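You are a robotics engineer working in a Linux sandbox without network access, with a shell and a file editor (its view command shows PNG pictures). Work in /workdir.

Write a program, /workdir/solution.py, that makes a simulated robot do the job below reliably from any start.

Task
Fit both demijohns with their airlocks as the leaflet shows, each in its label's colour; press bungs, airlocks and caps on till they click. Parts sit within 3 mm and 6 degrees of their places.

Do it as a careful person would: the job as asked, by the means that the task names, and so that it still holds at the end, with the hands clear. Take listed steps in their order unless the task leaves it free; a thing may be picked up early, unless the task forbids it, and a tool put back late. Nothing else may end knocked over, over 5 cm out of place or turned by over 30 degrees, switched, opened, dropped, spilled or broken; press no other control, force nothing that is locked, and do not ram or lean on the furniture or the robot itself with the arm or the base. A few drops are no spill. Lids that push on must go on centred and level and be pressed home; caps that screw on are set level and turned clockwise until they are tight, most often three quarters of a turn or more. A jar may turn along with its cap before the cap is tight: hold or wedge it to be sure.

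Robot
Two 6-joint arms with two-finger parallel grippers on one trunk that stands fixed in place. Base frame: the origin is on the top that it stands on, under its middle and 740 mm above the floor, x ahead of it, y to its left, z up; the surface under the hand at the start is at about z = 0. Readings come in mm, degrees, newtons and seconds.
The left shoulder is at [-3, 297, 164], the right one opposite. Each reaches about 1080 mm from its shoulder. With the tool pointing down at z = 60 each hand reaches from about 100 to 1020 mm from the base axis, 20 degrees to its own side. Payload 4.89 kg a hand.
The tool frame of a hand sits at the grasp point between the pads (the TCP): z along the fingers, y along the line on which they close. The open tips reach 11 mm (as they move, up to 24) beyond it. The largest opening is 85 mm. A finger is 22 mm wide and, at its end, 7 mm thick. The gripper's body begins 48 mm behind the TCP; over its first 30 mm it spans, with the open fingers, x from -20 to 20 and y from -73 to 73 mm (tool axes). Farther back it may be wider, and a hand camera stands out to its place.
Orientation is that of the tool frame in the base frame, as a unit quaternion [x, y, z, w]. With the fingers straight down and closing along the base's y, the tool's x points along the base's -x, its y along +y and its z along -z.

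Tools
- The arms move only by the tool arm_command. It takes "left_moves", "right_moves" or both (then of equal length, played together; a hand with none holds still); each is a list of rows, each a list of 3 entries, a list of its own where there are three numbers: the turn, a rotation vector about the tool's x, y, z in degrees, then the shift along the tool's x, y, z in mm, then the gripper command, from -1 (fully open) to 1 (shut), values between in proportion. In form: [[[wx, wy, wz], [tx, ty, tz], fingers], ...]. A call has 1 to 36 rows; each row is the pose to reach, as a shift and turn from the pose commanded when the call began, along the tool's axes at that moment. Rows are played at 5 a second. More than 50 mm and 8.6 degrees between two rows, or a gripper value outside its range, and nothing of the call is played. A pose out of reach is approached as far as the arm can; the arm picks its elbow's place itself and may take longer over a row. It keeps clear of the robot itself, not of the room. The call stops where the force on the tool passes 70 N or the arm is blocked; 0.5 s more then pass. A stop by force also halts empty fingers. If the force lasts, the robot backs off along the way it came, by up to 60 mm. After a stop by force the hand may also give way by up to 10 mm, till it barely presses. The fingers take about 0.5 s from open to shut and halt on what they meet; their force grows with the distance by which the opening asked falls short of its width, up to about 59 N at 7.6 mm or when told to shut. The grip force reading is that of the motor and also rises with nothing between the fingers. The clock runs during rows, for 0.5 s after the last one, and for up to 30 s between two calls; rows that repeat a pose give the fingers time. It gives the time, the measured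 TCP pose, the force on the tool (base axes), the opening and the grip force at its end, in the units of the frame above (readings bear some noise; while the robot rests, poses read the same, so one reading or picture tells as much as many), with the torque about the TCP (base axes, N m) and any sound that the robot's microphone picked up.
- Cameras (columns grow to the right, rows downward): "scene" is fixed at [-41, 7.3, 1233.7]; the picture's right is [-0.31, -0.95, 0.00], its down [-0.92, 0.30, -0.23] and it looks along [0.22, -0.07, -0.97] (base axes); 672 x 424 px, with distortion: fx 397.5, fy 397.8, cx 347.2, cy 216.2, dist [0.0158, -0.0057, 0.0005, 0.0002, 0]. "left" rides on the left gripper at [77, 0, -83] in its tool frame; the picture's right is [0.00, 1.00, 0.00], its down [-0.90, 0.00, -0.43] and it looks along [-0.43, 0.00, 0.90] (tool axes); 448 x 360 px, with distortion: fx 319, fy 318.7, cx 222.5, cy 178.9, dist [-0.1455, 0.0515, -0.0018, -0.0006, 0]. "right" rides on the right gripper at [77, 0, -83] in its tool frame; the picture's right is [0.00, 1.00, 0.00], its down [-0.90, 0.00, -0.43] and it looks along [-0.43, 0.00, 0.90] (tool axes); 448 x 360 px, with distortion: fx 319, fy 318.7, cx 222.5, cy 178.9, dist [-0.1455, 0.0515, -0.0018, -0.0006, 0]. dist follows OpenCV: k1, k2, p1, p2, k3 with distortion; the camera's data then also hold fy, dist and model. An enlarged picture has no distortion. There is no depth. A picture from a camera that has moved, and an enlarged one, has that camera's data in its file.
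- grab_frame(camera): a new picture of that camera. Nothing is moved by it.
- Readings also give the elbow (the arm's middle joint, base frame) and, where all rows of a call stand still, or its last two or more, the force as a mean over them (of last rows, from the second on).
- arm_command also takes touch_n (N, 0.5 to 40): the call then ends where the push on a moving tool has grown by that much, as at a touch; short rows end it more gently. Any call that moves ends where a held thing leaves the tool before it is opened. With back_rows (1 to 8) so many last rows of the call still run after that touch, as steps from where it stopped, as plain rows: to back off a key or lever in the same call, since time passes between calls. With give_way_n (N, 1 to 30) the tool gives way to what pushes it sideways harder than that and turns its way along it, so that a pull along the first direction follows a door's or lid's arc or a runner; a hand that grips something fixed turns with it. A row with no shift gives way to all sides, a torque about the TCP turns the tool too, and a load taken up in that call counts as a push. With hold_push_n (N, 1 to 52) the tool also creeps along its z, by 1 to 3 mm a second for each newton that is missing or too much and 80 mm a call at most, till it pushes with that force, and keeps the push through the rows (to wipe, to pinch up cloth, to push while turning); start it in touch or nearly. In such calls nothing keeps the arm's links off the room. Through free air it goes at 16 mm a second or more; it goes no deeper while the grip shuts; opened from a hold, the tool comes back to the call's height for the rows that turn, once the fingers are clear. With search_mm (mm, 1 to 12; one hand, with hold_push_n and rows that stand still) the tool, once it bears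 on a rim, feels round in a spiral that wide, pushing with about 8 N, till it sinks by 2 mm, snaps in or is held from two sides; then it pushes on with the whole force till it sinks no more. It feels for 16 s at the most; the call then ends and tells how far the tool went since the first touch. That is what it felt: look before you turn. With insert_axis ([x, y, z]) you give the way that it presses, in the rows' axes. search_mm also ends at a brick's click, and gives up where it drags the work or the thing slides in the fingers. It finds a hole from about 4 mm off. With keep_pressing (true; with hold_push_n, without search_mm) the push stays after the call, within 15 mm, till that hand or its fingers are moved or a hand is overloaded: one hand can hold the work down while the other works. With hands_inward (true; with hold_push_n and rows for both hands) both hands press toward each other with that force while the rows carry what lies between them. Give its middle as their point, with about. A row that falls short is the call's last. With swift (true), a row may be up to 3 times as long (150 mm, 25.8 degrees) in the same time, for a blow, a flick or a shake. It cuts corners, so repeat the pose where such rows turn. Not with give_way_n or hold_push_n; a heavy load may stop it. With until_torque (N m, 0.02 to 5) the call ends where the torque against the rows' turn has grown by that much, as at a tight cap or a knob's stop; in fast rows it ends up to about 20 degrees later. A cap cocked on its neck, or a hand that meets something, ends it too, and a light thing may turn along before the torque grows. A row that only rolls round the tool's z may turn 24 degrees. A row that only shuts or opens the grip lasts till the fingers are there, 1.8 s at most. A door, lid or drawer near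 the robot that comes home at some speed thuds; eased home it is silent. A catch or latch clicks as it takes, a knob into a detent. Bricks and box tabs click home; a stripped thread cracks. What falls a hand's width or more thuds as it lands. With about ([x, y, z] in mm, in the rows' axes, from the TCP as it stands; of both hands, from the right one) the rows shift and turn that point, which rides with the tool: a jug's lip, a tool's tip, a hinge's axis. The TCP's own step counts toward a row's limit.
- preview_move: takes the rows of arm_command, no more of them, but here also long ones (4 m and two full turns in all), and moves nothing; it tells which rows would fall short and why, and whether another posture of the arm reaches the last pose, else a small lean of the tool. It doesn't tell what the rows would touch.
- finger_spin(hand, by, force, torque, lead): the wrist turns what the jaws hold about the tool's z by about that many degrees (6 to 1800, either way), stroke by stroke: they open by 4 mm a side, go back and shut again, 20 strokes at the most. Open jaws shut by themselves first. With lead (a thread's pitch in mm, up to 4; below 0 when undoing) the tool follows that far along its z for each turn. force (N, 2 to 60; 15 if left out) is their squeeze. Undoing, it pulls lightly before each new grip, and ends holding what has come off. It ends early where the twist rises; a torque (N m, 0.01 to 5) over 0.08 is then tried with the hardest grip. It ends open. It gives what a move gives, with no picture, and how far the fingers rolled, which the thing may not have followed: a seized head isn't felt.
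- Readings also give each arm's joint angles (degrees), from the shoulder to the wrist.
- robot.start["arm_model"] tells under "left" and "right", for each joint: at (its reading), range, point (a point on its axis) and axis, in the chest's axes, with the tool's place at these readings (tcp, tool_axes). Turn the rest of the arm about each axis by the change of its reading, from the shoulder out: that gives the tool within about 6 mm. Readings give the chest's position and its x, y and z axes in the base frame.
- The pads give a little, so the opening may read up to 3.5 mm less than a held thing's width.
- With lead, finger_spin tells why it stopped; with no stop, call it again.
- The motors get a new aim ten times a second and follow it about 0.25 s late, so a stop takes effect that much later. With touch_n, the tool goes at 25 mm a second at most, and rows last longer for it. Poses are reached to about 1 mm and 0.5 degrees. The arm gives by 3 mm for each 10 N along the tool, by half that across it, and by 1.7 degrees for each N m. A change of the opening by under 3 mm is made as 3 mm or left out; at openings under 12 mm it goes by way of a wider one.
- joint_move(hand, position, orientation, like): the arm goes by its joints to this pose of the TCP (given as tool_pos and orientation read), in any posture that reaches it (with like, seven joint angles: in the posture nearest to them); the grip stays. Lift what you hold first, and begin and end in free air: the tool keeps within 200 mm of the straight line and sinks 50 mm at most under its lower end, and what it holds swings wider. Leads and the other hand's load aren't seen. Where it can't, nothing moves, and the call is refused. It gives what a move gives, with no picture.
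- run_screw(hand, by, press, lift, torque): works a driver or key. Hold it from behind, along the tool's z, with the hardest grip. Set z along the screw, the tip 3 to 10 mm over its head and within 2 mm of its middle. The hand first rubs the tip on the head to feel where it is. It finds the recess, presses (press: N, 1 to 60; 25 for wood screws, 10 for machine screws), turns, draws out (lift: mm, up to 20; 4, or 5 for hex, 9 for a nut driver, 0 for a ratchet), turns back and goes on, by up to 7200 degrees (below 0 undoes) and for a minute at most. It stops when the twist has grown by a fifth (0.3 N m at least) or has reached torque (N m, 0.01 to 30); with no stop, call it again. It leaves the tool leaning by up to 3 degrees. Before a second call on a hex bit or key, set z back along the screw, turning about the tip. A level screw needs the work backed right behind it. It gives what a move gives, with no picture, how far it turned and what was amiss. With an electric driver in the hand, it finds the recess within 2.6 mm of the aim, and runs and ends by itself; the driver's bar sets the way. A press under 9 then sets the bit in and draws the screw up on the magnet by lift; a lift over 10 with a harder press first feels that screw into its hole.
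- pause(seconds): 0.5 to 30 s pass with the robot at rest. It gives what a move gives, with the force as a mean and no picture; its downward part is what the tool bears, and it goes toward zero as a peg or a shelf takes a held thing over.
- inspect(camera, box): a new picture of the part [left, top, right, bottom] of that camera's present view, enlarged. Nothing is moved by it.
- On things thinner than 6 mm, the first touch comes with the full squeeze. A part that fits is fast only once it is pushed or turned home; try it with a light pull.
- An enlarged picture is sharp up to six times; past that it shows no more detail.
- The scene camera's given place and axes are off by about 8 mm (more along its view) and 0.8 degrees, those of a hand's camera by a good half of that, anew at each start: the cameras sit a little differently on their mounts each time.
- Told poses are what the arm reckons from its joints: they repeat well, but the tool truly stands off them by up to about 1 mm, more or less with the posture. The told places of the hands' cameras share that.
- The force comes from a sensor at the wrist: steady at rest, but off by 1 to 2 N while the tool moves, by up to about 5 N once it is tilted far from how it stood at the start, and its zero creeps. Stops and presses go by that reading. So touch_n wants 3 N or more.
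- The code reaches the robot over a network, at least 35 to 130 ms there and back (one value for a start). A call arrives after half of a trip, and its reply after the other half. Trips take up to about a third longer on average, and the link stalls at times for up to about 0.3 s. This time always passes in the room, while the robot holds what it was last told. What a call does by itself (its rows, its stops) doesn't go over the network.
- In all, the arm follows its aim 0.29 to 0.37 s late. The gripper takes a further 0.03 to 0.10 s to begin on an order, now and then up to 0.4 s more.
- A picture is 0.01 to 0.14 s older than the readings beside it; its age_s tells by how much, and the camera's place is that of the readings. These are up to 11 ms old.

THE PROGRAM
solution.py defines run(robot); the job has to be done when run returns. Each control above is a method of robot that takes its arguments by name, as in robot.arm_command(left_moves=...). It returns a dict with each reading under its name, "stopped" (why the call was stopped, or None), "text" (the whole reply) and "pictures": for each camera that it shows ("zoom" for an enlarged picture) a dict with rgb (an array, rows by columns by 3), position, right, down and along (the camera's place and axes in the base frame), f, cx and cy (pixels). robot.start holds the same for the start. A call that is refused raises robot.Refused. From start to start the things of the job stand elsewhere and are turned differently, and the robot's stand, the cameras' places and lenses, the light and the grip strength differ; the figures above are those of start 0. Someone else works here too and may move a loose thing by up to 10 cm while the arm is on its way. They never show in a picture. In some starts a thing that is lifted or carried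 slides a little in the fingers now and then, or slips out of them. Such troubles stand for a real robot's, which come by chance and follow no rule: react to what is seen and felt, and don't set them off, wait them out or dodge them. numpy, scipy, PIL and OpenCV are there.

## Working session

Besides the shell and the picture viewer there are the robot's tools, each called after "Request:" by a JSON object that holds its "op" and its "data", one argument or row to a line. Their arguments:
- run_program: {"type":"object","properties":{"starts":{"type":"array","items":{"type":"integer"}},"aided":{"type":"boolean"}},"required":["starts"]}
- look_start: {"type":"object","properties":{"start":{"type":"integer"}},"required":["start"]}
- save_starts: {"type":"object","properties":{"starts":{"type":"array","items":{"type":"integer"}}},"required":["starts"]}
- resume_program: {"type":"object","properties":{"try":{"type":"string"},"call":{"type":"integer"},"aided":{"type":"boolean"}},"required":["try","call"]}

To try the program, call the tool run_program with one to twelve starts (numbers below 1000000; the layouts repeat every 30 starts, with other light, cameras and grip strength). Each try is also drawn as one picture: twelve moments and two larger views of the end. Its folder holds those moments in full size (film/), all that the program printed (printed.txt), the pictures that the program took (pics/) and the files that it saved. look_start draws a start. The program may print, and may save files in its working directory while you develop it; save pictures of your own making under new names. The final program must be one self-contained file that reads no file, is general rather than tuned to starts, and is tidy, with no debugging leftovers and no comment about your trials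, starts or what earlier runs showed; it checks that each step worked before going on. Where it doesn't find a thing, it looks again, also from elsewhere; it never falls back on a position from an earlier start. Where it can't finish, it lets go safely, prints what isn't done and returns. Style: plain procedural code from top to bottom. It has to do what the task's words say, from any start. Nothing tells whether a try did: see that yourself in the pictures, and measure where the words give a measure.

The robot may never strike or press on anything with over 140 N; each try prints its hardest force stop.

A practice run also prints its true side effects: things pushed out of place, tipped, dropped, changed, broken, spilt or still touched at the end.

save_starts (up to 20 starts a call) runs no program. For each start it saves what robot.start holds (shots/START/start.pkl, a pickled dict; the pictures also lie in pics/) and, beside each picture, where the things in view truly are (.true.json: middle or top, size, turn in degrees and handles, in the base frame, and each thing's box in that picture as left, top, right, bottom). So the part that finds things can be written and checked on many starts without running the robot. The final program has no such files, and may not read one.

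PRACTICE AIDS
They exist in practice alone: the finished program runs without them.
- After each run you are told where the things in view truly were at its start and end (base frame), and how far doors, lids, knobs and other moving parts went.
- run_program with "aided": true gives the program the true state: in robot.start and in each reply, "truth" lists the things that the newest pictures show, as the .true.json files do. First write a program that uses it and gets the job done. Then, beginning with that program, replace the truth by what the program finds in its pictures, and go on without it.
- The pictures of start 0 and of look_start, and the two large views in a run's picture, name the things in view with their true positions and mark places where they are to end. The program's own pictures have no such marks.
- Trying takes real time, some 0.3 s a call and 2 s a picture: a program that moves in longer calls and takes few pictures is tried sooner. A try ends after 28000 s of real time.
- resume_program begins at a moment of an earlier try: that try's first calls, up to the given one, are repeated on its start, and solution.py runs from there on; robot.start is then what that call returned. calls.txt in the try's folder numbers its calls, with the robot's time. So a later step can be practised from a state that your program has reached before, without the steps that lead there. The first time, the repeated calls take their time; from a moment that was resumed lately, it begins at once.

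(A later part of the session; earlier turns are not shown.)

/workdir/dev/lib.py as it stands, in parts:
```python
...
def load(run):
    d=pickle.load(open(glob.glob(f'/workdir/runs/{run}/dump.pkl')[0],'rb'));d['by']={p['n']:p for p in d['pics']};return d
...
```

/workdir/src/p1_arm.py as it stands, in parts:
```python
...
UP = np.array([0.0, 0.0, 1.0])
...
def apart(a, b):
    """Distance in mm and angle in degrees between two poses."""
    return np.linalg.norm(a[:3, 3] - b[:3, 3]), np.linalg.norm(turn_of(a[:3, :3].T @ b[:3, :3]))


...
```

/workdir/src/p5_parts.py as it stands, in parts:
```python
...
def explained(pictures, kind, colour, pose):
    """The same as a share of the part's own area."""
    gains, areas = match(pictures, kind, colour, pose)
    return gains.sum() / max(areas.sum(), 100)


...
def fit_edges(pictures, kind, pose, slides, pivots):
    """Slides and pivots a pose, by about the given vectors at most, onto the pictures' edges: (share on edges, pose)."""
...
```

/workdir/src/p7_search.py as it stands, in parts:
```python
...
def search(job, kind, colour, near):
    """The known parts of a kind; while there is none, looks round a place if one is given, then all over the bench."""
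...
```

```bash
cd /workdir; cat src/p5_parts.py src/p4_camera.py
```

```text
# ---------------------------------------------------------------- seeing the parts
# A part's z is its axis, pointing up once it is fitted. Its shape is a stack of (look, rings of (z, radius)).

COLOURS = ("red", "green")
SHAPES = {
    "bung": [("hole", [(-15.1, 5)]), ("solid", [(-15, 10.5), (-9, 12), (1, 12)]),
             ("solid", [(1, 21), (14, 21), (15, 20)]), ("hole", [(15.1, 5)])],
    "airlock": [("solid", [(-39, 3.8), (-35, 4.8), (-17, 4.8)]), ("solid", [(-17, 11), (-9, 11)]),
                ("clear", [(-9, 18), (-8, 18)]), ("solid", [(-8, 18.2), (1, 18.2)]), ("clear", [(1, 18), (39, 18)])],
    "cup": [("clear", [(-18, 10.5), (17, 10.5)]), ("white", [(17, 10.5), (18, 9.7)])],
    "cap": [("solid", [(-6, 21), (5, 21), (6, 20)])],
}
HULLS = {"bung": [(12.5, -15, 1), (21, 1, 15)], "airlock": [(5, -39, -17), (11, -17, -9), (18, -9, 39)],
         "cup": [(10.5, -18, 18)], "cap": [(21, -6, 6)]}
REST_TILTS = {"bung": (0, 59, 90, 180), "airlock": (0, 60, 90, 120, 180), "cup": (0, 90), "cap": (0, 90)}
RIM = ring(28)


def colour_ratios(rgb):
    logs = np.log(cv2.GaussianBlur(rgb.astype(np.float32), (0, 0), 0.7) + 8)
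    return np.dstack([logs[..., 0] - logs[..., 1], logs[..., 1] - logs[..., 2], logs[..., 1]])


def tints(picture):
    """How red, green and white each pixel is, from 0 to 1, against the bench's wood."""
    if "tints" not in picture:
        warm, yellow, light = np.moveaxis(colour_ratios(picture["rgb"]) - picture["wood"], -1, 0)
        excess = np.exp(light) * (np.exp(warm) - 1)
        red = np.minimum((warm - 1.1 * yellow - 0.36) / 0.2, (excess - 0.07 * (light < 0)) / 0.06)
        green = np.minimum((0.62 * yellow - warm - 0.34) / 0.2, (-warm - 0.16) / 0.1)
        white = np.min([(-0.55 * warm - 0.83 * yellow - 0.14) / 0.32, (light + 1.0) / 0.5, -red, -green], 0)
        picture["tints"] = {name: np.clip(value + 0.5, 0, 1).astype(np.float32)
                            for name, value in (("red", red), ("green", green), ("white", white))}
    return picture["tints"]


def unhidden(picture):
    """1 for the pixels where a part may show, 0 for the others."""
    if "unhidden" not in picture:
        picture["unhidden"] = (~finger_mask(picture)).astype(np.float32)
    return picture["unhidden"]


def outline_points(kind, pose):
    rings = [entry for _, piece in SHAPES[kind] for entry in piece]
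    return apply(pose, np.vstack([RIM * radius + z * UP for z, radius in rings]))


def draw_part(picture, kind, pose):
    """The part as this camera would see it: its coloured and its clear pixels."""
    coloured, clear = np.zeros((2,) + picture["rgb"].shape[:2], np.uint8)
    eye = (picture["pose"][:3, 3] - pose[:3, 3]) @ pose[:3, 2]
    for look, rings in sorted(SHAPES[kind], key=lambda piece: -max(piece[1][0][0] - eye, eye - piece[1][-1][0])):
        pixels = project(picture, apply(pose, [RIM * radius + z * UP for z, radius in rings]))
        if look == "clear":
            piece = np.zeros_like(clear)
            fill_hull(piece, pixels, 255)
            coloured &= ~(piece & 192)
            fill_hull(clear, pixels, int(215 - 105 * abs(pose[2, 2])))
        else:
            fill_hull(coloured, pixels, 255 * (look == "solid"))
            fill_hull(clear, pixels, 255 * (look == "white"))
    return coloured, clear


def shrink(image, by):
    return cv2.resize(image, None, fx=1 / by, fy=1 / by, interpolation=cv2.INTER_AREA).astype(np.float32)


def layers(picture, kind, colour):
    """What a drawn part is compared with: (which drawn layer, its tint in the picture, its weight)."""
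    seen = tints(picture)
    if kind == "cup":
        return [(1, seen["white"], 1.0)]
    return [(0, seen[colour], 1.0)] + [(1, seen["white"], 0.4)] * (kind == "airlock")


def match(pictures, kind, colour, pose):
    """The area in mm2 that the part explains in each picture, less the area that it contradicts; and its own area."""
    gains, areas = [], []
    for picture in pictures:
        drawn = draw_part(picture, kind, pose)
        scale = (np.linalg.norm(pose[:3, 3] - picture["pose"][:3, 3]) / picture["focal"][0]) ** 2
        shown = [(drawn[k] / np.float32(255), tint, weight * scale * unhidden(picture))
                 for k, tint, weight in layers(picture, kind, colour)]
        gains.append(sum((value * (2 * tint - value) * weight).sum() for value, tint, weight in shown))
        areas.append(sum((value * value * weight).sum() for value, _, weight in shown))
    return np.array(gains), np.array(areas)


def explained(pictures, kind, colour, pose):
    """The same as a share of the part's own area."""
    gains, areas = match(pictures, kind, colour, pose)
    return gains.sum() / max(areas.sum(), 100)


def best_shift(pictures, kind, colour, pose, shifts, penalty):
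    """Of the given shifts of a pose, the one that fits the pictures best: (score, shifted pose)."""
    total = -penalty
    for picture in pictures:
        drawn = draw_part(picture, kind, pose)
        anchor = project(picture, pose[:3, 3])
        scale = (5 * np.linalg.norm(pose[:3, 3] - picture["pose"][:3, 3]) / picture["focal"][0]) ** 2
        at = (project(picture, pose[:3, 3] + shifts) - anchor) / 5
        for k, tint, weight in layers(picture, kind, colour):
            stamp = shrink(drawn[k], 5) / 255
            left, top, width, height = cv2.boundingRect((stamp > 0).astype(np.uint8))
            if width:
                evidence = np.pad(shrink(2 * tint * unhidden(picture) - 1, 5), 30, constant_values=-1)
                stamp = stamp[top:top + height, left:left + width]
                fit = cv2.matchTemplate(evidence, stamp, cv2.TM_CCORR) + (stamp * (1 - stamp)).sum()
                total = total + weight * scale * np.nan_to_num(sample(fit, at + [left + 30, top + 30]), nan=-999)
    best = np.argmax(total)
    return total[best], shifted(pose, shifts[best])


def refine(pictures, kind, colour, pose, slides, pivots, stiffness=0.02):
    """The pose, slid along and pivoted about the given directions till its outline fits the pictures."""
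    slides, pivots = np.reshape(slides, (-1, 3)), np.reshape(pivots, (-1, 3))
    x = np.zeros(len(slides) + len(pivots))

    def moved(x):
        return make_pose(turn(2.5 * x[len(slides):] @ pivots) @ pose[:3, :3], pose[:3, 3] + x[:len(slides)] @ slides)

    for coarse, step in ((10, 1.0), (4, 0.4)):
        targets = [[(k, shrink(tint, coarse), coarse / 4 * np.sqrt(weight) * shrink(unhidden(picture), coarse))
                    for k, tint, weight in layers(picture, kind, colour)] for picture in pictures]

        def misfit(x):
            drawn = [draw_part(picture, kind, moved(x)) for picture in pictures]
            return np.concatenate([((shrink(own[k], coarse) / 255 - tint) * weight).ravel()
                                   for own, target in zip(drawn, targets) for k, tint, weight in target]
                                  + [np.sqrt(stiffness) * x])

        errors = misfit(x)
        for _ in range(12):
            slopes = np.array([misfit(x + d) - misfit(x - d) for d in step * np.eye(len(x))]) / (2 * step)
            change = np.clip(-np.linalg.solve(slopes @ slopes.T, slopes @ errors), -4, 4)
            trials = [(x + share * change, misfit(x + share * change)) for share in (0.5, 1, 2.5)]
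            new_x, new_errors = min(trials, key=lambda trial: trial[1] @ trial[1])
            if new_errors @ new_errors > errors @ errors - 0.02:
                break
            x, errors = new_x, new_errors
    return moved(x)


def edge_field(picture):
    """For each pixel the edge that runs through it, as a vector at twice its angle, up to 1 long if it is plain."""
    if "edges" not in picture:
        smooth = cv2.GaussianBlur(picture["rgb"].astype(np.float32), (0, 0), 1.0)
        across, down = cv2.Sobel(smooth, -1, 1, 0), cv2.Sobel(smooth, -1, 0, 1)
        field = np.dstack([(across ** 2 - down ** 2).sum(2), 2 * (across * down).sum(2)])
        faint = (0.15 * smooth.mean(2) + 8) ** 2
        picture["edges"] = field / (cv2.dilate(np.linalg.norm(field, axis=2), np.ones((5, 5))) + faint)[..., None]
    return picture["edges"]


def edge_directions(picture, points, steps):
    """The directions, as in edge_field, of edges that lead from points by steps; and their lengths in pixels."""
    x, y = (project(picture, points + steps / 2) - project(picture, points - steps / 2)).T
    return unit(np.c_[y * y - x * x, -2 * x * y]), np.hypot(x, y)


def contour(picture, kind, pose):
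    """The part's edges that the picture should show: points on them, and their directions times their lengths."""
    points, steps = [], []
    for _, rings in SHAPES[kind]:
        corners = apply(pose, np.vstack([RIM * radius + z * UP for z, radius in rings]))
        hull = corners[cv2.convexHull(project(picture, corners).astype(np.float32), returnPoints=False)[:, 0]]
        for a, b in zip(hull, np.roll(hull, -1, 0)):
            count = int(np.linalg.norm(b - a) / 2.5) + 1
            points += [a + (k + 0.5) / count * (b - a) for k in range(count)]
            steps += [(b - a) / count] * count
    points, steps = np.array(points), np.array(steps)
    pixels = project(picture, points)
    aside = 2 * unit(project(picture, points + steps) - pixels)[:, ::-1] * [1, -1]
    drawn = np.dstack(draw_part(picture, kind, pose))
    shown = np.abs(sample(drawn, pixels + aside) - sample(drawn, pixels - aside)).max(1) > 30
    shown &= sample(unhidden(picture), pixels) > 0.99
    directions, lengths = edge_directions(picture, points, steps)
    return points[shown], (directions * lengths[:, None])[shown]


def fit_edges(pictures, kind, pose, slides, pivots):
    """Slides and pivots a pose, by about the given vectors at most, onto the pictures' edges: (share on edges, pose)."""
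    slides, pivots = np.reshape(slides, (-1, 3)), np.reshape(pivots, (-1, 3))
    rng, count, x, score = np.random.default_rng(0), len(slides) + len(pivots), 0.0, 0.0
    for spread, tries in ((0.6, 4000), (0.25, 1500), (0.1, 600), (0.04, 600), (0.015, 300)):
        changes = np.vstack([np.zeros(count), rng.normal(0, spread, (tries, count))])
        total, length = np.zeros(tries + 1), 100.0
        for picture in pictures:
            points, edges = contour(picture, kind, pose)
            if len(points):
                moves = [np.tile(slide, (len(points), 1)) for slide in slides]
                moves += [np.cross(np.radians(pivot), points - pose[:3, 3]) for pivot in pivots]
                pixels = project(picture, points)
                slopes = 10 * (project(picture, points + np.array(moves) / 10) - pixels)
                found = np.nan_to_num(sample(edge_field(picture), pixels + np.tensordot(changes, slopes, 1)))
                total += (found * edges).sum((1, 2))
                length += np.linalg.norm(edges, axis=1).sum()
        shares = total / max(length - 100, 100)
        best = np.argmax(shares - 0.04 * ((x + changes) ** 2).sum(1))
        x, score, change = x + changes[best], max(shares[best], 0), changes[best]
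        pose = make_pose(turn(change[len(slides):] @ pivots) @ pose[:3, :3], pose[:3, 3] + change[:len(slides)] @ slides)
    return score, pose


def mouth_vote(picture, kind, pose):
    """Above zero if the picture shows the dark mouth of a cup or cap where this pose has it; below zero if not."""
    radius, low, high = HULLS[kind][0]
    facing = unit(picture["pose"][:3, 3] - pose[:3, 3]) @ pose[:3, 2]
    face = np.vstack([RIM * r for r in np.linspace(1, radius - 3.5, 12)]) + (high if facing > 0 else low) * UP
    pixels = project(picture, apply(pose, face))
    body = cv2.erode(np.maximum(*draw_part(picture, kind, pose)), disc(5)) > 0
    if not (body.any() and (sample(unhidden(picture), pixels) > 0.9).all()):
        return 0.0
    light = np.log(cv2.GaussianBlur(picture["rgb"].max(2), (0, 0), 0.8) + 8.0)
    darkness = np.percentile(light[body], 95) - np.percentile(sample(light, pixels), 12)
    return -facing ** 3 * (darkness - 1 + 0.5 * abs(pose[2, 2]))


def resting(kind, place, tilt, heading, level=0.0):
    """The pose of a part that rests on a level, its axis tilted from upright toward a heading."""
    pose = make_pose(turn([0, 0, heading]) @ turn([0, tilt, 0]), [place[0], place[1], 0])
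    return shifted(pose, (level - outline_points(kind, pose)[:, 2].min()) * UP)


# ---------------------------------------------------------------- cameras

def take(job, hand, box_px=None):
    """A picture of a hand's camera, enlarged if a box is given."""
    if box_px is None:
        shot = call(job, "grab_frame", camera=hand)["pictures"][hand]
    else:
        shot = call(job, "inspect", camera=hand, box=box_px)["pictures"]["zoom"]
    return as_picture(job, hand, shot)


def as_picture(job, hand, shot):
    axes = Rotation.from_matrix(np.c_[shot["right"], shot["down"], shot["along"]]).as_matrix()
    told = make_pose(axes, shot["position"])
    return {"rgb": np.asarray(shot["rgb"]), "hand": hand, "told": told, "pose": told @ job["fix"][hand],
            "tool": tool_pose(job, hand), "opening": job["reading"][hand + "_grip_width"],
            "joints": [joints_now(job, h) for h in HANDS], "wood": job["wood"][hand],
            "focal": np.array([shot["f"], shot.get("fy", shot["f"])], float),
            "centre": np.array([shot["cx"], shot["cy"]], float),
            "dist": np.array(shot.get("dist", np.zeros(5)), float)}


def project(picture, points):
    local = (np.asarray(points, float) - picture["pose"][:3, 3]) @ picture["pose"][:3, :3]
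    depth = np.maximum(local[..., 2], 1.0)
    x, y = local[..., 0] / depth, local[..., 1] / depth
    k1, k2, p1, p2, _ = picture["dist"]
    r2 = np.minimum(x * x + y * y, 3.0)
    gain = 1 + k1 * r2 + k2 * r2 * r2
    bent = [x * gain + 2 * p1 * x * y + p2 * (r2 + 2 * x * x), y * gain + p1 * (r2 + 2 * y * y) + 2 * p2 * x * y]
    return np.clip(np.stack(bent, -1) * picture["focal"] + picture["centre"], -9999, 9999)


def on_level(picture, pixels, z):
    """Where the lines of sight through pixels meet the level z."""
    plain = (np.asarray(pixels, float).reshape(-1, 1, 2) - picture["centre"]) / picture["focal"]
    plain = cv2.undistortPoints(plain, np.eye(3), picture["dist"]).reshape(-1, 2)
    rays = np.c_[plain, np.ones(len(plain))] @ picture["pose"][:3, :3].T
    eye = picture["pose"][:3, 3]
    return eye + rays * ((z - eye[2]) / np.minimum(rays[:, 2], -1e-3))[:, None]


def sample(image, pixels):
    """Values of an image at pixels; nan outside of it."""
    rows = np.asarray(pixels, np.float32).reshape(-1, 2)
    image = np.asarray(image, np.float32)
    padded = np.resize(rows, (-(-len(rows) // 1000), 1000, 2))
    values = cv2.remap(image, padded, None, cv2.INTER_LINEAR, borderValue=(np.nan,) * 4)
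    return values.reshape((-1,) + image.shape[2:])[:len(rows)].reshape(np.shape(pixels)[:-1] + image.shape[2:])


def disc(diameter):
    return cv2.getStructuringElement(cv2.MORPH_ELLIPSE, (int(diameter) | 1,) * 2)


def fill_hull(image, pixels, value):
    hull = cv2.convexHull(np.round(np.reshape(pixels, (-1, 2)) * 16).astype(np.int32))
    cv2.fillConvexPoly(image, hull, value, shift=4)


def finger_mask(picture):
    """The pixels that the camera's own fingers cover."""
    mask = np.zeros(picture["rgb"].shape[:2], np.uint8)
    y, tip = picture["opening"] / 2, tip_reach(picture["opening"])
    blocks = [((-12, 12), (y - 1, y + 9), (tip - 40, tip + 1)), ((-10, 10), (y + 5, y + 16), (tip - 45, tip - 4)),
              ((-21, 21), (y - 3, y + 34), (-70, tip - 38)), ((-21, 21), (0, 50), (-75, -47))]
    for side, block in itertools.product((1, -1), blocks):
        corners = np.array(list(itertools.product(*block)), float) * [1, side, 1]
        edges = (corners[:, None] + corners[None]) / 2
        fill_hull(mask, project(picture, apply(picture["tool"], edges.reshape(-1, 3))), 1)
    return mask > 0


def zoom_on(job, hand, place, size):
    """An enlarged picture of about size mm around a place."""
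    lens = dict(job["lens"][hand], pose=tool_pose(job, hand) @ job["mount"][hand] @ job["fix"][hand])
    height, width = lens["rgb"].shape[:2]
    reach = lens["focal"][0] * size / 2 / np.linalg.norm(place - lens["pose"][:3, 3])
    half = np.clip(reach, height / 12, height / 2) * np.array([width / height, 1])
    middle = np.clip(project(lens, place), half, [width, height] - half)
    return take(job, hand, [int(v) for v in np.r_[middle - half, middle + half]])


def level_grid(low, high, step, z):
    x, y = np.meshgrid(np.arange(low[0], high[0], step), np.arange(low[1], high[1], step), indexing="ij")
    return np.stack([x, y, np.full(x.shape, float(z))], -1)


def bench_marks(picture):
    """Marks in the bench's grain: their places at z = 0, and their descriptors."""
    middle = on_level(picture, picture["centre"] - [0, 40], 0)[0]
    low, step = middle[:2] - 400, 1.4
    pixels = project(picture, level_grid(low, low + 800, step, 0))
    grey = sample(cv2.cvtColor(picture["rgb"], cv2.COLOR_RGB2GRAY), pixels)
    usable = cv2.erode((sample(finger_mask(picture), pixels) == 0).astype(np.uint8), np.ones((13, 13)))
    sift = cv2.SIFT_create(contrastThreshold=0.01, edgeThreshold=8, enable_precise_upscale=True)
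    marks, descriptors = sift.detectAndCompute(np.nan_to_num(grey, nan=128).astype(np.uint8), usable)
    places = low + np.array([mark.pt[::-1] for mark in marks]).reshape(-1, 2) * step
    return np.c_[places, np.zeros(len(places))], descriptors


def calibrate(pictures):
    """The camera's true place on its mount, from marks that several pictures share; None if they are too few."""
    marks = [bench_marks(picture) for picture in pictures]
    pairs = []
    for i, j in itertools.combinations(range(len(pictures)), 2):
        if min(len(marks[i][0]), len(marks[j][0])) < 2:
            continue
        near = (np.linalg.norm(marks[i][0][:, None] - marks[j][0][None], axis=2) < 35).astype(np.uint8)
        found = [m[0] for m in cv2.BFMatcher().knnMatch(marks[i][1], marks[j][1], 2, near)
                 if len(m) == 2 and m[0].distance < min(0.7 * m[1].distance, 260)]
        if len(found) >= 8:
            sides = ((i, [m.queryIdx for m in found]), (j, [m.trainIdx for m in found]))
            pairs.append([(pictures[k]["told"], apply(np.linalg.inv(pictures[k]["pose"]), marks[k][0][rows]))
                          for k, rows in sides])
    if len(pairs) < 3:
        return None

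    def misfit(x):
        errors = []
        for pair in pairs:
            spots = []
            for told, local in pair:
                pose = told @ make_pose(turn(x[3:]), x[:3])
                rays = local @ pose[:3, :3].T
                spots.append(pose[:2, 3] - rays[:, :2] * pose[2, 3] / rays[:, 2:])
            errors.append((spots[0] - spots[1]).ravel())
        return np.concatenate(errors + [x[:3] / 10, x[3:]])

    x = np.zeros(6)
    for scale in (5, 1.5, 0.6):
        x = least_squares(misfit, x, loss="cauchy", f_scale=scale).x
    agreeing = (np.linalg.norm(misfit(x).reshape(-1, 2), axis=1) < 1.2).sum()
    return make_pose(turn(x[3:]), x[:3]) if agreeing >= 80 else None
```

```bash
cd /workdir; cat dev/tail.py dev/stress.py; ls runs | tail -50 | tr '\n' ' '
```

```text
# ================================================================ DEV ONLY
import pickle, time, traceback, functools
np.set_printoptions(precision=1, suppress=True, linewidth=200)
DEV = {"depth": 0, "truth": {}, "pics": [], "job": None, "events": []}

def _t(job): return f"[{job['reading']['clock']:6.1f}]" if job else ""
_LOG = open("log.txt", "w")
def _say(*a): print(_t(DEV["job"]), " " * DEV["depth"], *a, file=_LOG, flush=True)
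def _axis(p): return f"{p[:3,3]} tilt {angle_between(p[:3,2],UP):.0f} hd {np.degrees(np.arctan2(p[1,2],p[0,2])):.0f}"
def _truth(kind, colour, place, fresh=True):
    name = {"cup": "bubble cup", "cap": f"{colour} airlock cap"}.get(kind, f"{colour} {kind}")
    ts = [t for t in DEV.get("last", []) if t["name"] == name]
    if not ts: return "T?"
    t = min(ts, key=lambda t: np.linalg.norm(np.array(t["centre"]) - place))
    return f"err {place - np.array(t['centre'])} Ttilt {t['tilt']}"

_call = call
def call(job, name, **arguments):
    DEV["job"] = job; DEV["n"] = DEV.get("n", 0) + 1
    p0 = {h: np.array(job["reading"][h + "_tool_pos"]) for h in HANDS}
    reply = _call(job, name, **arguments)
    if "truth" in reply: DEV["last"] = reply["truth"]
    heard = [l for l in reply["text"].splitlines() if l.startswith(("heard", "felt", "search"))]
    st = reply.get("stopped")
    if (st and "as much as was asked" not in st and "search_mm" not in arguments) or heard: _say("!! call", DEV["n"], (st or "")[:110], heard)
    far = [l[55:] for l in reply["text"].splitlines() if "out of reach" in l]
    if far: _say("!! FAR", DEV["n"], far)
    if "search_mm" in arguments:
        h = "left" if "left_moves" in arguments else "right"
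        _say("SEARCH", np.array(reply[h + "_tool_pos"]) - p0[h], (st or "")[30:70])
    return reply

_take = take
def take(job, hand, box_px=None):
    p = _take(job, hand, box_px); p["n"] = DEV["n"]; p["truth"] = DEV.get("last"); p["ctx"] = list(DEV.get("stack", [])); DEV["pics"].append(p); return p

def _wrap(name, after=None, before=None):
    f = globals()[name]
    @functools.wraps(f)
    def g(*a, **k):
        if before: _say(name, ">", before(*a, **k))
        DEV["depth"] += 1; DEV.setdefault("stack", []).append(name); t0 = time.process_time()
        try: r = f(*a, **k)
        finally: DEV["depth"] -= 1; DEV["stack"].pop()
        if after:
            s = after(r, *a, **k)
            if s is not None: _say(name, s, f"#{DEV.get('n')} cpu {time.process_time()-t0:.1f}")
        return r
    globals()[name] = g

def _last_pic(**k): DEV["pics"][-1].update(k)
def _m(kind, colour, pose):
    g, a = match(DEV["pics"][-1:], kind, colour, pose); _last_pic(fit=(kind, colour, pose)); return f"m {g[0]/max(a[0],1):.2f}/{a[0]:.0f}"
def _rec(r, job, pictures, place, tint):
    pictures[0]["rec"] = dict(ns=[p["n"] for p in pictures], place=place, tint=tint, parts=[dict(q) for q in job["parts"]], low=list(job["low"]), found=r and dict(r))
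    if r is None: return f"NONE at {place} {tint} ({len(pictures)} pics)"
    g, a = match(pictures, r["kind"], r["colour"], r["pose"])
    for p in pictures: p["fit"] = (r["kind"], r["colour"], r["pose"])
    return f"{r['colour']} {r['kind']} {_axis(r['pose'])} m {np.round(g/a*100)} {_truth(r['kind'], r['colour'], r['pose'][:3,3])}"
def _grip(g): return None if g is None else f"{g[:3,3]} pitch {(180-np.degrees(np.arctan2(g[0,2],g[2,2]))+180)%360-180:.1f}"
_sih = seen_in_hand
def seen_in_hand(picture, part, grip):
    r = _sih(picture, part, grip); DEV["gain"] = r[1]; return r
def _slid(r, job, hold):
    hand, part = hold["hand"], hold["part"]
    if part["kind"] == "cup": return None
    pose = tool_pose(job, hand) @ hold["grip"]; _last_pic(fit=(part["kind"], part["colour"], pose))
    return f"{'SLID' if r else 'ok'} gain {DEV['gain']:.2f} {_grip(hold['grip'])} w {job['reading'][hand + '_grip_width']} tilt {angle_between(pose[:3,2],UP):.0f} {_truth(part['kind'], part['colour'], pose[:3,3])}"
_wrap("learn_bench", lambda r, job: f"{r} necks {job.get('unlabelled')} low {[s['pose'][:2,3] for s in job['low']]} spots {len(job['spots'])}")
_wrap("calibrate", lambda r, *a: "NONE" if r is None else None)
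_wrap("label_tints", lambda r, *a: f"{r}")
_wrap("read_labels", lambda r, job: f"{r} {job['necks']}")
_wrap("recognise", _rec)
_wrap("find_mouth", lambda r, job, part, p: f"{_axis(part['pose'])} {_truth(part['kind'], part['colour'], part['pose'][:3,3])} votes {np.round(DEV.pop('votes', []), 2).tolist()}")
_wrap("mouth_vote", lambda r, p, kind, pose: (DEV.setdefault("votes", []).append(r), p.update(fit=(kind, None, pose)), None)[2])
_wrap("search", lambda r, job, kind, colour, near: None if r else "NOT FOUND")
_wrap("note_loose_things", lambda r, job, p: f"spots {len(job['spots'])}")
_wrap("look_at", lambda r, job, place, *a, **k: f"NONE {place}" if r is None else None)
_wrap("travel", lambda r, job, hand, goal, load=None: None if r else f"FAILED {hand} {goal} from {joints_now(job, hand)}")
_wrap("circles_centre", lambda r, p, guess, i, o: (p.setdefault("circles", []).append((r[0], i, o)), f"{r[0]} d {r[0]-guess} plain {r[1]:.2f} r{i}")[1])
_wrap("choose_plan", lambda r, job, part, seat: "NONE" if r is None else f"{r['hand']} w{r['rule']['width']} cost {r['cost']:.1f} direct {r['direct']} grip {_grip(r['grip'])} open {r['opening']} lean {angle_between(r['tool'][:3,2],-UP):.0f} park {r['other_joints'][0]}")
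_wrap("still_there", lambda r, job, hand, part: f"{r} {_axis(part['pose'])} {_m(part['kind'], part['colour'], part['pose'])} {_truth(part['kind'], part['colour'], part['pose'][:3,3])}")
_wrap("has_slid", _slid)
_wrap("set_fingers", lambda r, job, hand, o: f"GRIP {o} w {job['reading'][hand + '_grip_width']} gf {job['reading'][hand + '_finger_force']}" if DEV["stack"][-1:] == ["pick_up"] and job["reading"][hand + "_grip_width"] < 43 and o in (32, 29, 15, 35, 3, 31) else None)
_wrap("follow", lambda r, job, hand, path, **k: None if r else f"SHORT {tool_pose(job, hand)[:3,3] - path[-1][:3,3]} {job['reading'][hand + '_contact_force']}")
_wrap("pick_up", lambda r, *a: "NONE" if r is None else None)
_wrap("lower", lambda r, job, hand, tool, *a: f"above {r:.1f} w {job['reading'][hand + '_grip_width']} F {job['reading'][hand + '_contact_force']}")
_wrap("put_down", lambda r, *a: "done", lambda *a: "")
_wrap("set_on_seat", lambda r, job, hold, seat: "STILL HELD" if holding(job, hold) else None)
_wrap("press_home", lambda r, job, hand, kind, seat: f"{r}")
_wrap("cup_offset", lambda r, job, hand, neck: f"{r} {_truth('cup', None, neck + 43 * UP + (0 if r is None else r))}")
_wrap("centre_cup", lambda r, *a: f"{r}")
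_wrap("fit", lambda r, job, kind, colour: f"=== {colour} {kind} {r}", lambda job, kind, colour: f"{colour} {kind}")

_run = run
def run(robot):
    try: _run(robot)
    except Exception: traceback.print_exc(); print(traceback.format_exc())
    finally:
        job = DEV["job"]
        for p in DEV["pics"]:
            p.pop("tints", None); p.pop("unhidden", None); p.pop("edges", None)
            if p["wood"] is None: p["wood"] = job["wood"][p["hand"]]; p["pose"] = p["told"] @ job["fix"][p["hand"]]
        pickle.dump({"pics": DEV["pics"], "job": {k: v for k, v in job.items() if k not in ("robot", "reading")}}, open("dump.pkl", "wb"))
        print("calls", DEV.get("n"), "pics", len(DEV["pics"]), "cpu", round(time.process_time()), "clock", job["reading"]["clock"])

# ================================================================ DEV ONLY: forced drops
DEV["srng"] = None; DEV["dropped"] = set()
DROP_CHANCE = {"bung": 0.3, "airlock": 0.3, "cup": 0.75, "cap": 0.75}
_pick_up2 = pick_up
def pick_up(job, part, plan):
    if DEV["srng"] is None: DEV["srng"] = np.random.default_rng(int(abs(job["unlabelled"][0]).sum() * 1000))
    key = (part["kind"], len([c for c in COLOURS if part["kind"] in job["fitted"][c]]))
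    DEV["drop"] = None
    if key not in DEV["dropped"]:
        DEV["dropped"].add(key)
        if DEV["srng"].random() < DROP_CHANCE[part["kind"]]:
            DEV["drop"] = ("lift" if DEV["srng"].random() < 0.35 else "travel", plan)
    return _pick_up2(job, part, plan)
_play2 = play
def play(job, hand, poses, **options):
    st = DEV.get("stack", []); drop = DEV.get("drop")
    if drop and hand == drop[1]["hand"] and holding(job, drop[1]) and job["opening"][hand] == drop[1]["rule"]["squeeze"] and len(poses) > 4 and (
            (drop[0] == "lift" and st[-1:] == ["follow"]) or (drop[0] == "travel" and st[-1:] == ["travel"])):
        DEV["drop"] = None
        k = int(DEV["srng"].integers(2 if drop[0] == "travel" else min(4, len(poses) - 2), min(len(poses), 30)))
        seq = (list(poses) + [poses[-1]] * 3)[:k + 2]
        rows = rows_for(job, hand, seq + [seq[-1]] * 4)
        for r in rows[k:k + 3]: r[2] = float(np.clip(1 - (drop[1]["rule"]["width"] + 10) / 42.5, -1, 1))
        call(job, "arm_command", **{hand + "_moves": rows})
        _say("FORCED DROP", drop[1]["rule"]["kind"], drop[0], k, len(poses), seq[-1][:3, 3], "w", job["reading"][hand + "_grip_width"])
        job["reading"]["stopped"] = "the held thing left the tool"
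        return False
    return _play2(job, hand, poses, **options)
028_start25 028_start26 028_start27 028_start28 028_start29 029_start60 029_start61 029_start62 029_start63 029_start64 029_start65 029_start66 029_start67 029_start68 029_start69 029_start70 029_start71 030_start69 030_start72 030_start73 030_start74 030_start75 030_start76 030_start77 030_start78 030_start79 030_start80 030_start81 030_start82 031_start74 032_start74 033_start74 034_start74 034_start83 034_start84 034_start85 034_start86 034_start87 034_start88 034_start89 035_start116 035_start117 035_start146 035_start147 035_start84 035_start86 035_start87 035_start90 035_start91 035_start92 
```

```bash
cd /workdir; cat > dev/x1.py <<'E'
exec(open('/workdir/dev/lib.py').read())
import re
for run in sorted(glob.glob('/workdir/runs/0[23][0-9]_start*')):
    name=run.split('/')[-1]
    if int(name[:3])<26: continue
    log=open(run+'/log.txt').read().splitlines()
    hits=[l for l in log if 'has_slid SLID' in l or 'still_there False' in l]
    if not hits: continue
    try: d=load(name)
    except Exception as e: continue
    for l in hits:
        n=int(re.search(r'#(\d+)',l).group(1)); p=d['by'].get(n)
        if p is None: continue
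        kind,colour,pose=p['fit']
        if 'SLID' in l:
            prev=[q for q in d['pics'] if q['n']<n and q['ctx'][-1:]==['has_slid']][-1]
            old=p['tool']@np.linalg.inv(prev['tool'])@prev['fit'][2]
            sl,pv=1.5*p['tool'][:3,[0,2]].T,3*p['tool'][:3,1]
            a=fit_edges([p],kind,old,sl,pv)[0]; b=fit_edges([p],kind,pose,sl,pv)[0]
            print(name,n,kind,colour,'SLID edges old %.2f new %.2f'%(a,b),'col old %.2f new %.2f'%(explained([p],kind,colour,old),explained([p],kind,colour,pose)),np.round(apart(old,pose),1),re.search(r'gain \S+',l).group(0),re.search(r'tilt.*Ttilt \S+',l).group(0) if 'Ttilt' in l else '')
        else:
            s,q=fit_edges([p],kind,pose,3*np.eye(3)[:2],4*UP)
            print(name,n,kind,colour,'MOVED edges %.2f'%s,np.round(apart(q,pose),1),re.search(r' m .*#',l).group(0))
E
python dev/x1.py 2>&1 | sed -E 's/ +/ /g' | cut -c1-170
```

```text
026_start12 198 cup None SLID edges old 0.40 new 0.01 col old 0.24 new 0.56 [ 4.5 35.6] gain 0.26 tilt 36 err [-1.8 1.3 -3.8] Ttilt 0
026_start12 200 cup None SLID edges old 0.04 new 0.12 col old 1.11 new 0.88 [ 8.9 31.7] gain 0.19 tilt 32 err [-11. -6.4 3.6] Ttilt 36
026_start12 213 cup None SLID edges old 0.16 new 0.14 col old 0.20 new 0.33 [6. 7.6] gain 0.14 tilt 8 err [-12.4 -0.4 -9.7] Ttilt 4
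026_start12 243 cup None SLID edges old 0.55 new 0.23 col old 0.86 new 0.98 [ 4.7 42.2] gain 0.16 tilt 42 err [-3.2 1.6 -2.3] Ttilt 2
026_start12 285 cup None SLID edges old 0.15 new 0.17 col old 1.12 new 1.80 [ 2.5 31.2] gain 0.14 tilt 60 err [-1.7 3.8 -2.5] Ttilt 90
026_start14 196 cup None SLID edges old 0.47 new 0.28 col old 0.79 new 0.69 [3. 8.7] gain 0.14 tilt 9 err [ 1.3 -3.3 -0.5] Ttilt 0
026_start19 93 bung green MOVED edges 0.02 [0.7 1.3] m -1.00/1596 err [-39.5 -40.6 0.1] Ttilt 0 #
026_start19 144 airlock red SLID edges old 0.02 new 0.49 col old 0.62 new 1.10 [3.2 5.7] gain 0.46 tilt 6 err [-1.2 -1.3 0.2] Ttilt 5
026_start20 144 airlock green MOVED edges 0.07 [1.1 0.3] m -0.83/1074 err [ 79.7 -57.4 -0.3] Ttilt 90 #
026_start4 97 bung green SLID edges old 0.31 new 0.31 col old 0.72 new 0.87 [ 2.2 17.8] gain 0.17 tilt 18 err [-2.6 -1.5 4.2] Ttilt 3
026_start4 163 airlock red SLID edges old 0.36 new 0.25 col old 1.13 new 1.28 [3.1 5.4] gain 0.14 tilt 6 err [-1.5 -3.1 2.9] Ttilt 4
026_start4 300 cap red MOVED edges 0.02 [0.8 0.1] m -0.94/1503 err [-39.5 9.7 0. ] Ttilt 0 #
026_start8 124 airlock red SLID edges old 0.35 new 0.37 col old 0.66 new 0.87 [2.2 3.6] gain 0.22 tilt 4 err [-0.5 -0.4 0.3] Ttilt 4
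026_start8 144 airlock green MOVED edges 0.54 [1.1 0.2] m 0.02/592 err [ 0. -0.7 0.2] Ttilt 90 #
026_start8 250 cap red MOVED edges 0.03 [1.3 1.7] m -1.00/1486 err [89.5 4.1 0. ] Ttilt 0 #
027_start21 153 airlock green SLID edges old 0.46 new 0.28 col old 0.86 new 1.17 [ 4.7 10.8] gain 0.25 tilt 11 err [ 3.4 -1.2 3.9] Ttilt 1
027_start21 346 cup None MOVED edges 0.07 [1.7 1.2] m -0.81/446 err [55.4 9.6 0. ] Ttilt 180 #
027_start21 428 cup None MOVED edges 0.07 [2.9 1.3] m -0.36/639 err [-310.1 -46.7 -230.5] Ttilt 0 #
027_start22 139 airlock green SLID edges old 0.10 new 0.36 col old 0.39 new 1.05 [7.1 0.1] gain 0.72 tilt 0 err [-0.5 -0.1 0.8] Ttilt 0
027_start22 181 cup None MOVED edges 0.05 [3.8 0.3] m -0.61/318 err [ 17.2 -82.8 0. ] Ttilt 0 #
027_start23 136 airlock red MOVED edges 0.00 [1. 0.4] m -0.98/1158 err [-77.6 14.1 0.2] Ttilt 90 #
027_start23 527 cap green MOVED edges 0.62 [0.6 0.1] m 0.19/1500 err [-1.2 -0.3 0. ] Ttilt 180 #
027_start23 725 cap green MOVED edges 0.64 [0.8 1.1] m 0.15/1496 err [-1.3 -1.8 0. ] Ttilt 180 #
027_start24 174 bung green MOVED edges 0.10 [0.9 1.1] m -1.00/1361 err [-18.6 -95.1 0.1] Ttilt 0 #
027_start24 420 airlock red SLID edges old 0.27 new 0.39 col old 0.85 new 0.99 [2.4 5.4] gain 0.17 tilt 84 err [ 1.4 0.2 -0.1] Ttilt 83
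027_start26 67 bung red MOVED edges 0.04 [1.8 0.4] m -1.00/1615 err [81.7 35. 0.1] Ttilt 0 #
028_start21 298 cap red MOVED edges 0.08 [1. 0.6] m 0.12/1499 err [-1. 13.5 0. ] Ttilt 0 #
028_start23 68 bung red MOVED edges 0.12 [0.7 0.7] m -1.00/1617 err [-17.9 -65.5 -2.9] Ttilt 61 #
028_start24 158 airlock red SLID edges old 0.24 new 0.34 col old 0.86 new 0.98 [2.4 4.8] gain 0.16 tilt 85 err [ 0.7 -0.2 -0. ] Ttilt 84
028_start24 253 airlock green MOVED edges 0.32 [6.2 0.3] m -0.37/472 err [-2.4 -4.4 -1.5] Ttilt 90 #
028_start27 198 airlock green SLID edges old 0.01 new 0.05 col old 0.37 new 1.37 [23.7 51.3] gain 1.63 tilt 51 err [-25.2 -20.5 12.6] Ttilt 10
028_start27 269 cup None MOVED edges 0.09 [3.6 0.6] m -0.87/444 err [ 14.4 -84.9 0. ] Ttilt 0 #
028_start28 178 airlock green MOVED edges 0.07 [1.2 0.7] m -0.95/1312 err [ 11.3 -56.7 1.1] Ttilt 90 #
029_start61 91 bung green MOVED edges 0.08 [2.1 0.8] m -1.00/1630 err [-60.2 -56.7 -2.9] Ttilt 61 #
029_start64 70 bung red MOVED edges 0.06 [2.4 1.2] m -1.00/1620 err [ 34.2 -64.3 -2.9] Ttilt 61 #
029_start65 65 bung red MOVED edges 0.05 [2.2 0.2] m -1.00/1601 err [-81.7 28.3 0.1] Ttilt 0 #
029_start68 141 airlock green MOVED edges 0.49 [1. 1.2] m 0.04/615 err [-0.2 -1. 1.1] Ttilt 90 #
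029_start69 171 cup None MOVED edges 0.09 [1.1 0.6] m -0.93/439 err [90.1 25.6 0. ] Ttilt 0 #
029_start71 143 airlock green MOVED edges 0.03 [2.1 0.7] m -1.00/1077 err [-9.3 72.9 0.2] Ttilt 90 #
030_start72 118 airlock red MOVED edges 0.07 [2.7 1.3] m -0.96/1082 err [75.7 13.1 0.2] Ttilt 90 #
030_start74 239 cap red MOVED edges 0.03 [1.6 0.6] m -1.00/1492 err [-11.3 -52.6 0. ] Ttilt 0 #
030_start77 137 airlock red MOVED edges 0.00 [1.3 0.6] m -0.98/1267 err [75.8 -1.3 0.8] Ttilt 90 #
030_start77 248 cap red SLID edges old 0.30 new 0.46 col old 0.76 new 0.92 [3.8 1.6] gain 0.16 tilt 2 err [ 0.4 -1. 1.6] Ttilt 0
030_start79 124 airlock red SLID edges old 0.57 new 0.56 col old 0.95 new 1.10 [0.7 3.4] gain 0.14 tilt 3 err [-0.1 1.5 1.7] Ttilt 1
030_start79 251 cup None MOVED edges 0.08 [2.4 2.3] m -0.53/596 err [ 69.3 -73.6 -0.5] Ttilt 90 #
Traceback (most recent call last):
 File "/workdir/dev/x1.py", line 6, in <module>
 log=open(run+'/log.txt').read().splitlines()
 ~~~~^^^^^^^^^^^^^^^^
FileNotFoundError: [Errno 2] No such file or directory: '/workdir/runs/031_start74/log.txt'
```

```bash
cd /workdir; sed -i 's/if int(name\[:3\])<26: continue/if int(name[:3])<34: continue/' dev/x1.py; python dev/x1.py 2>&1 | sed -E 's/ +/ /g' | cut -c1-170
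```

```text
034_start84 122 airlock red SLID edges old 0.23 new 0.54 col old 0.78 new 1.00 [2.6 8.8] gain 0.27 tilt 82 err [ 1.2 -0.6 0.7] Ttilt 81
034_start84 144 airlock green MOVED edges 0.55 [4.1 5.6] m -0.29/470 err [ 0.6 -4.8 -0.2] Ttilt 90 #
034_start84 158 airlock green MOVED edges 0.55 [0.7 2.1] m -0.42/471 err [-0.4 -0.7 -0.2] Ttilt 90 #
034_start84 204 airlock green MOVED edges 0.47 [1.7 1.8] m -0.34/443 err [-0.3 -0.5 -0.3] Ttilt 90 #
035_start117 206 cap red MOVED edges 0.14 [2.1 0.6] m -1.00/1553 err [-12. -49.7 0. ] Ttilt 0 #
035_start146 176 airlock green SLID edges old 0.27 new 0.34 col old 0.72 new 0.94 [1.5 9.7] gain 0.28 tilt 10 err [5.8 0.6 0.2] Ttilt 8
035_start146 235 cap red MOVED edges 0.03 [2.5 0.4] m -1.00/1343 err [-68.7 14.3 0. ] Ttilt 0 #
035_start146 254 cap red SLID edges old 0.25 new 0.48 col old 0.71 new 0.91 [ 3. 13.3] gain 0.22 tilt 13 err [0.5 0.4 2.2] Ttilt 4
035_start146 279 cap green SLID edges old 0.42 new 0.22 col old 0.16 new 0.32 [ 4.1 50.2] gain 0.18 tilt 50 err [ 1.4 -1.2 -3.4] Ttilt 1
035_start146 301 cap green SLID edges old 0.30 new 0.46 col old 0.77 new 0.94 [ 5.4 22.6] gain 0.20 tilt 23 err [-2.3 1.5 0.5] Ttilt 36
035_start146 318 cap green MOVED edges 0.57 [1.3 0.3] m 0.20/1597 err [-0.8 0.8 0. ] Ttilt 180 #
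035_start146 328 cap green MOVED edges 0.59 [1. 0.5] m 0.11/1598 err [ 0.2 -0.3 0. ] Ttilt 180 #
035_start84 122 airlock red SLID edges old 0.17 new 0.53 col old 0.70 new 0.99 [ 3.6 10.2] gain 0.35 tilt 80 err [1.1 0.2 0.6] Ttilt 79
035_start84 144 airlock green MOVED edges 0.39 [5.2 1. ] m -0.06/468 err [ 4. -0.6 -0.2] Ttilt 90 #
035_start84 158 airlock green MOVED edges 0.63 [5.8 1.8] m 0.46/1258 err [-1.8 -6.7 -0.7] Ttilt 90 #
035_start84 184 airlock green MOVED edges 0.59 [1.8 2. ] m -0.40/426 err [ 0.1 0.3 -0.3] Ttilt 90 #
035_start86 92 bung green MOVED edges 0.08 [0.3 0.9] m -1.00/1599 err [-51. 61.7 -2.9] Ttilt 61 #
035_start91 250 cap green MOVED edges 0.01 [2. 2.2] m -1.00/1588 err [ 39.9 -62.9 0. ] Ttilt 0 #
035_start92 167 cup None MOVED edges 0.21 [2.7 0.8] m -0.93/488 err [-81.9 -24.3 0. ] Ttilt 0 #
```

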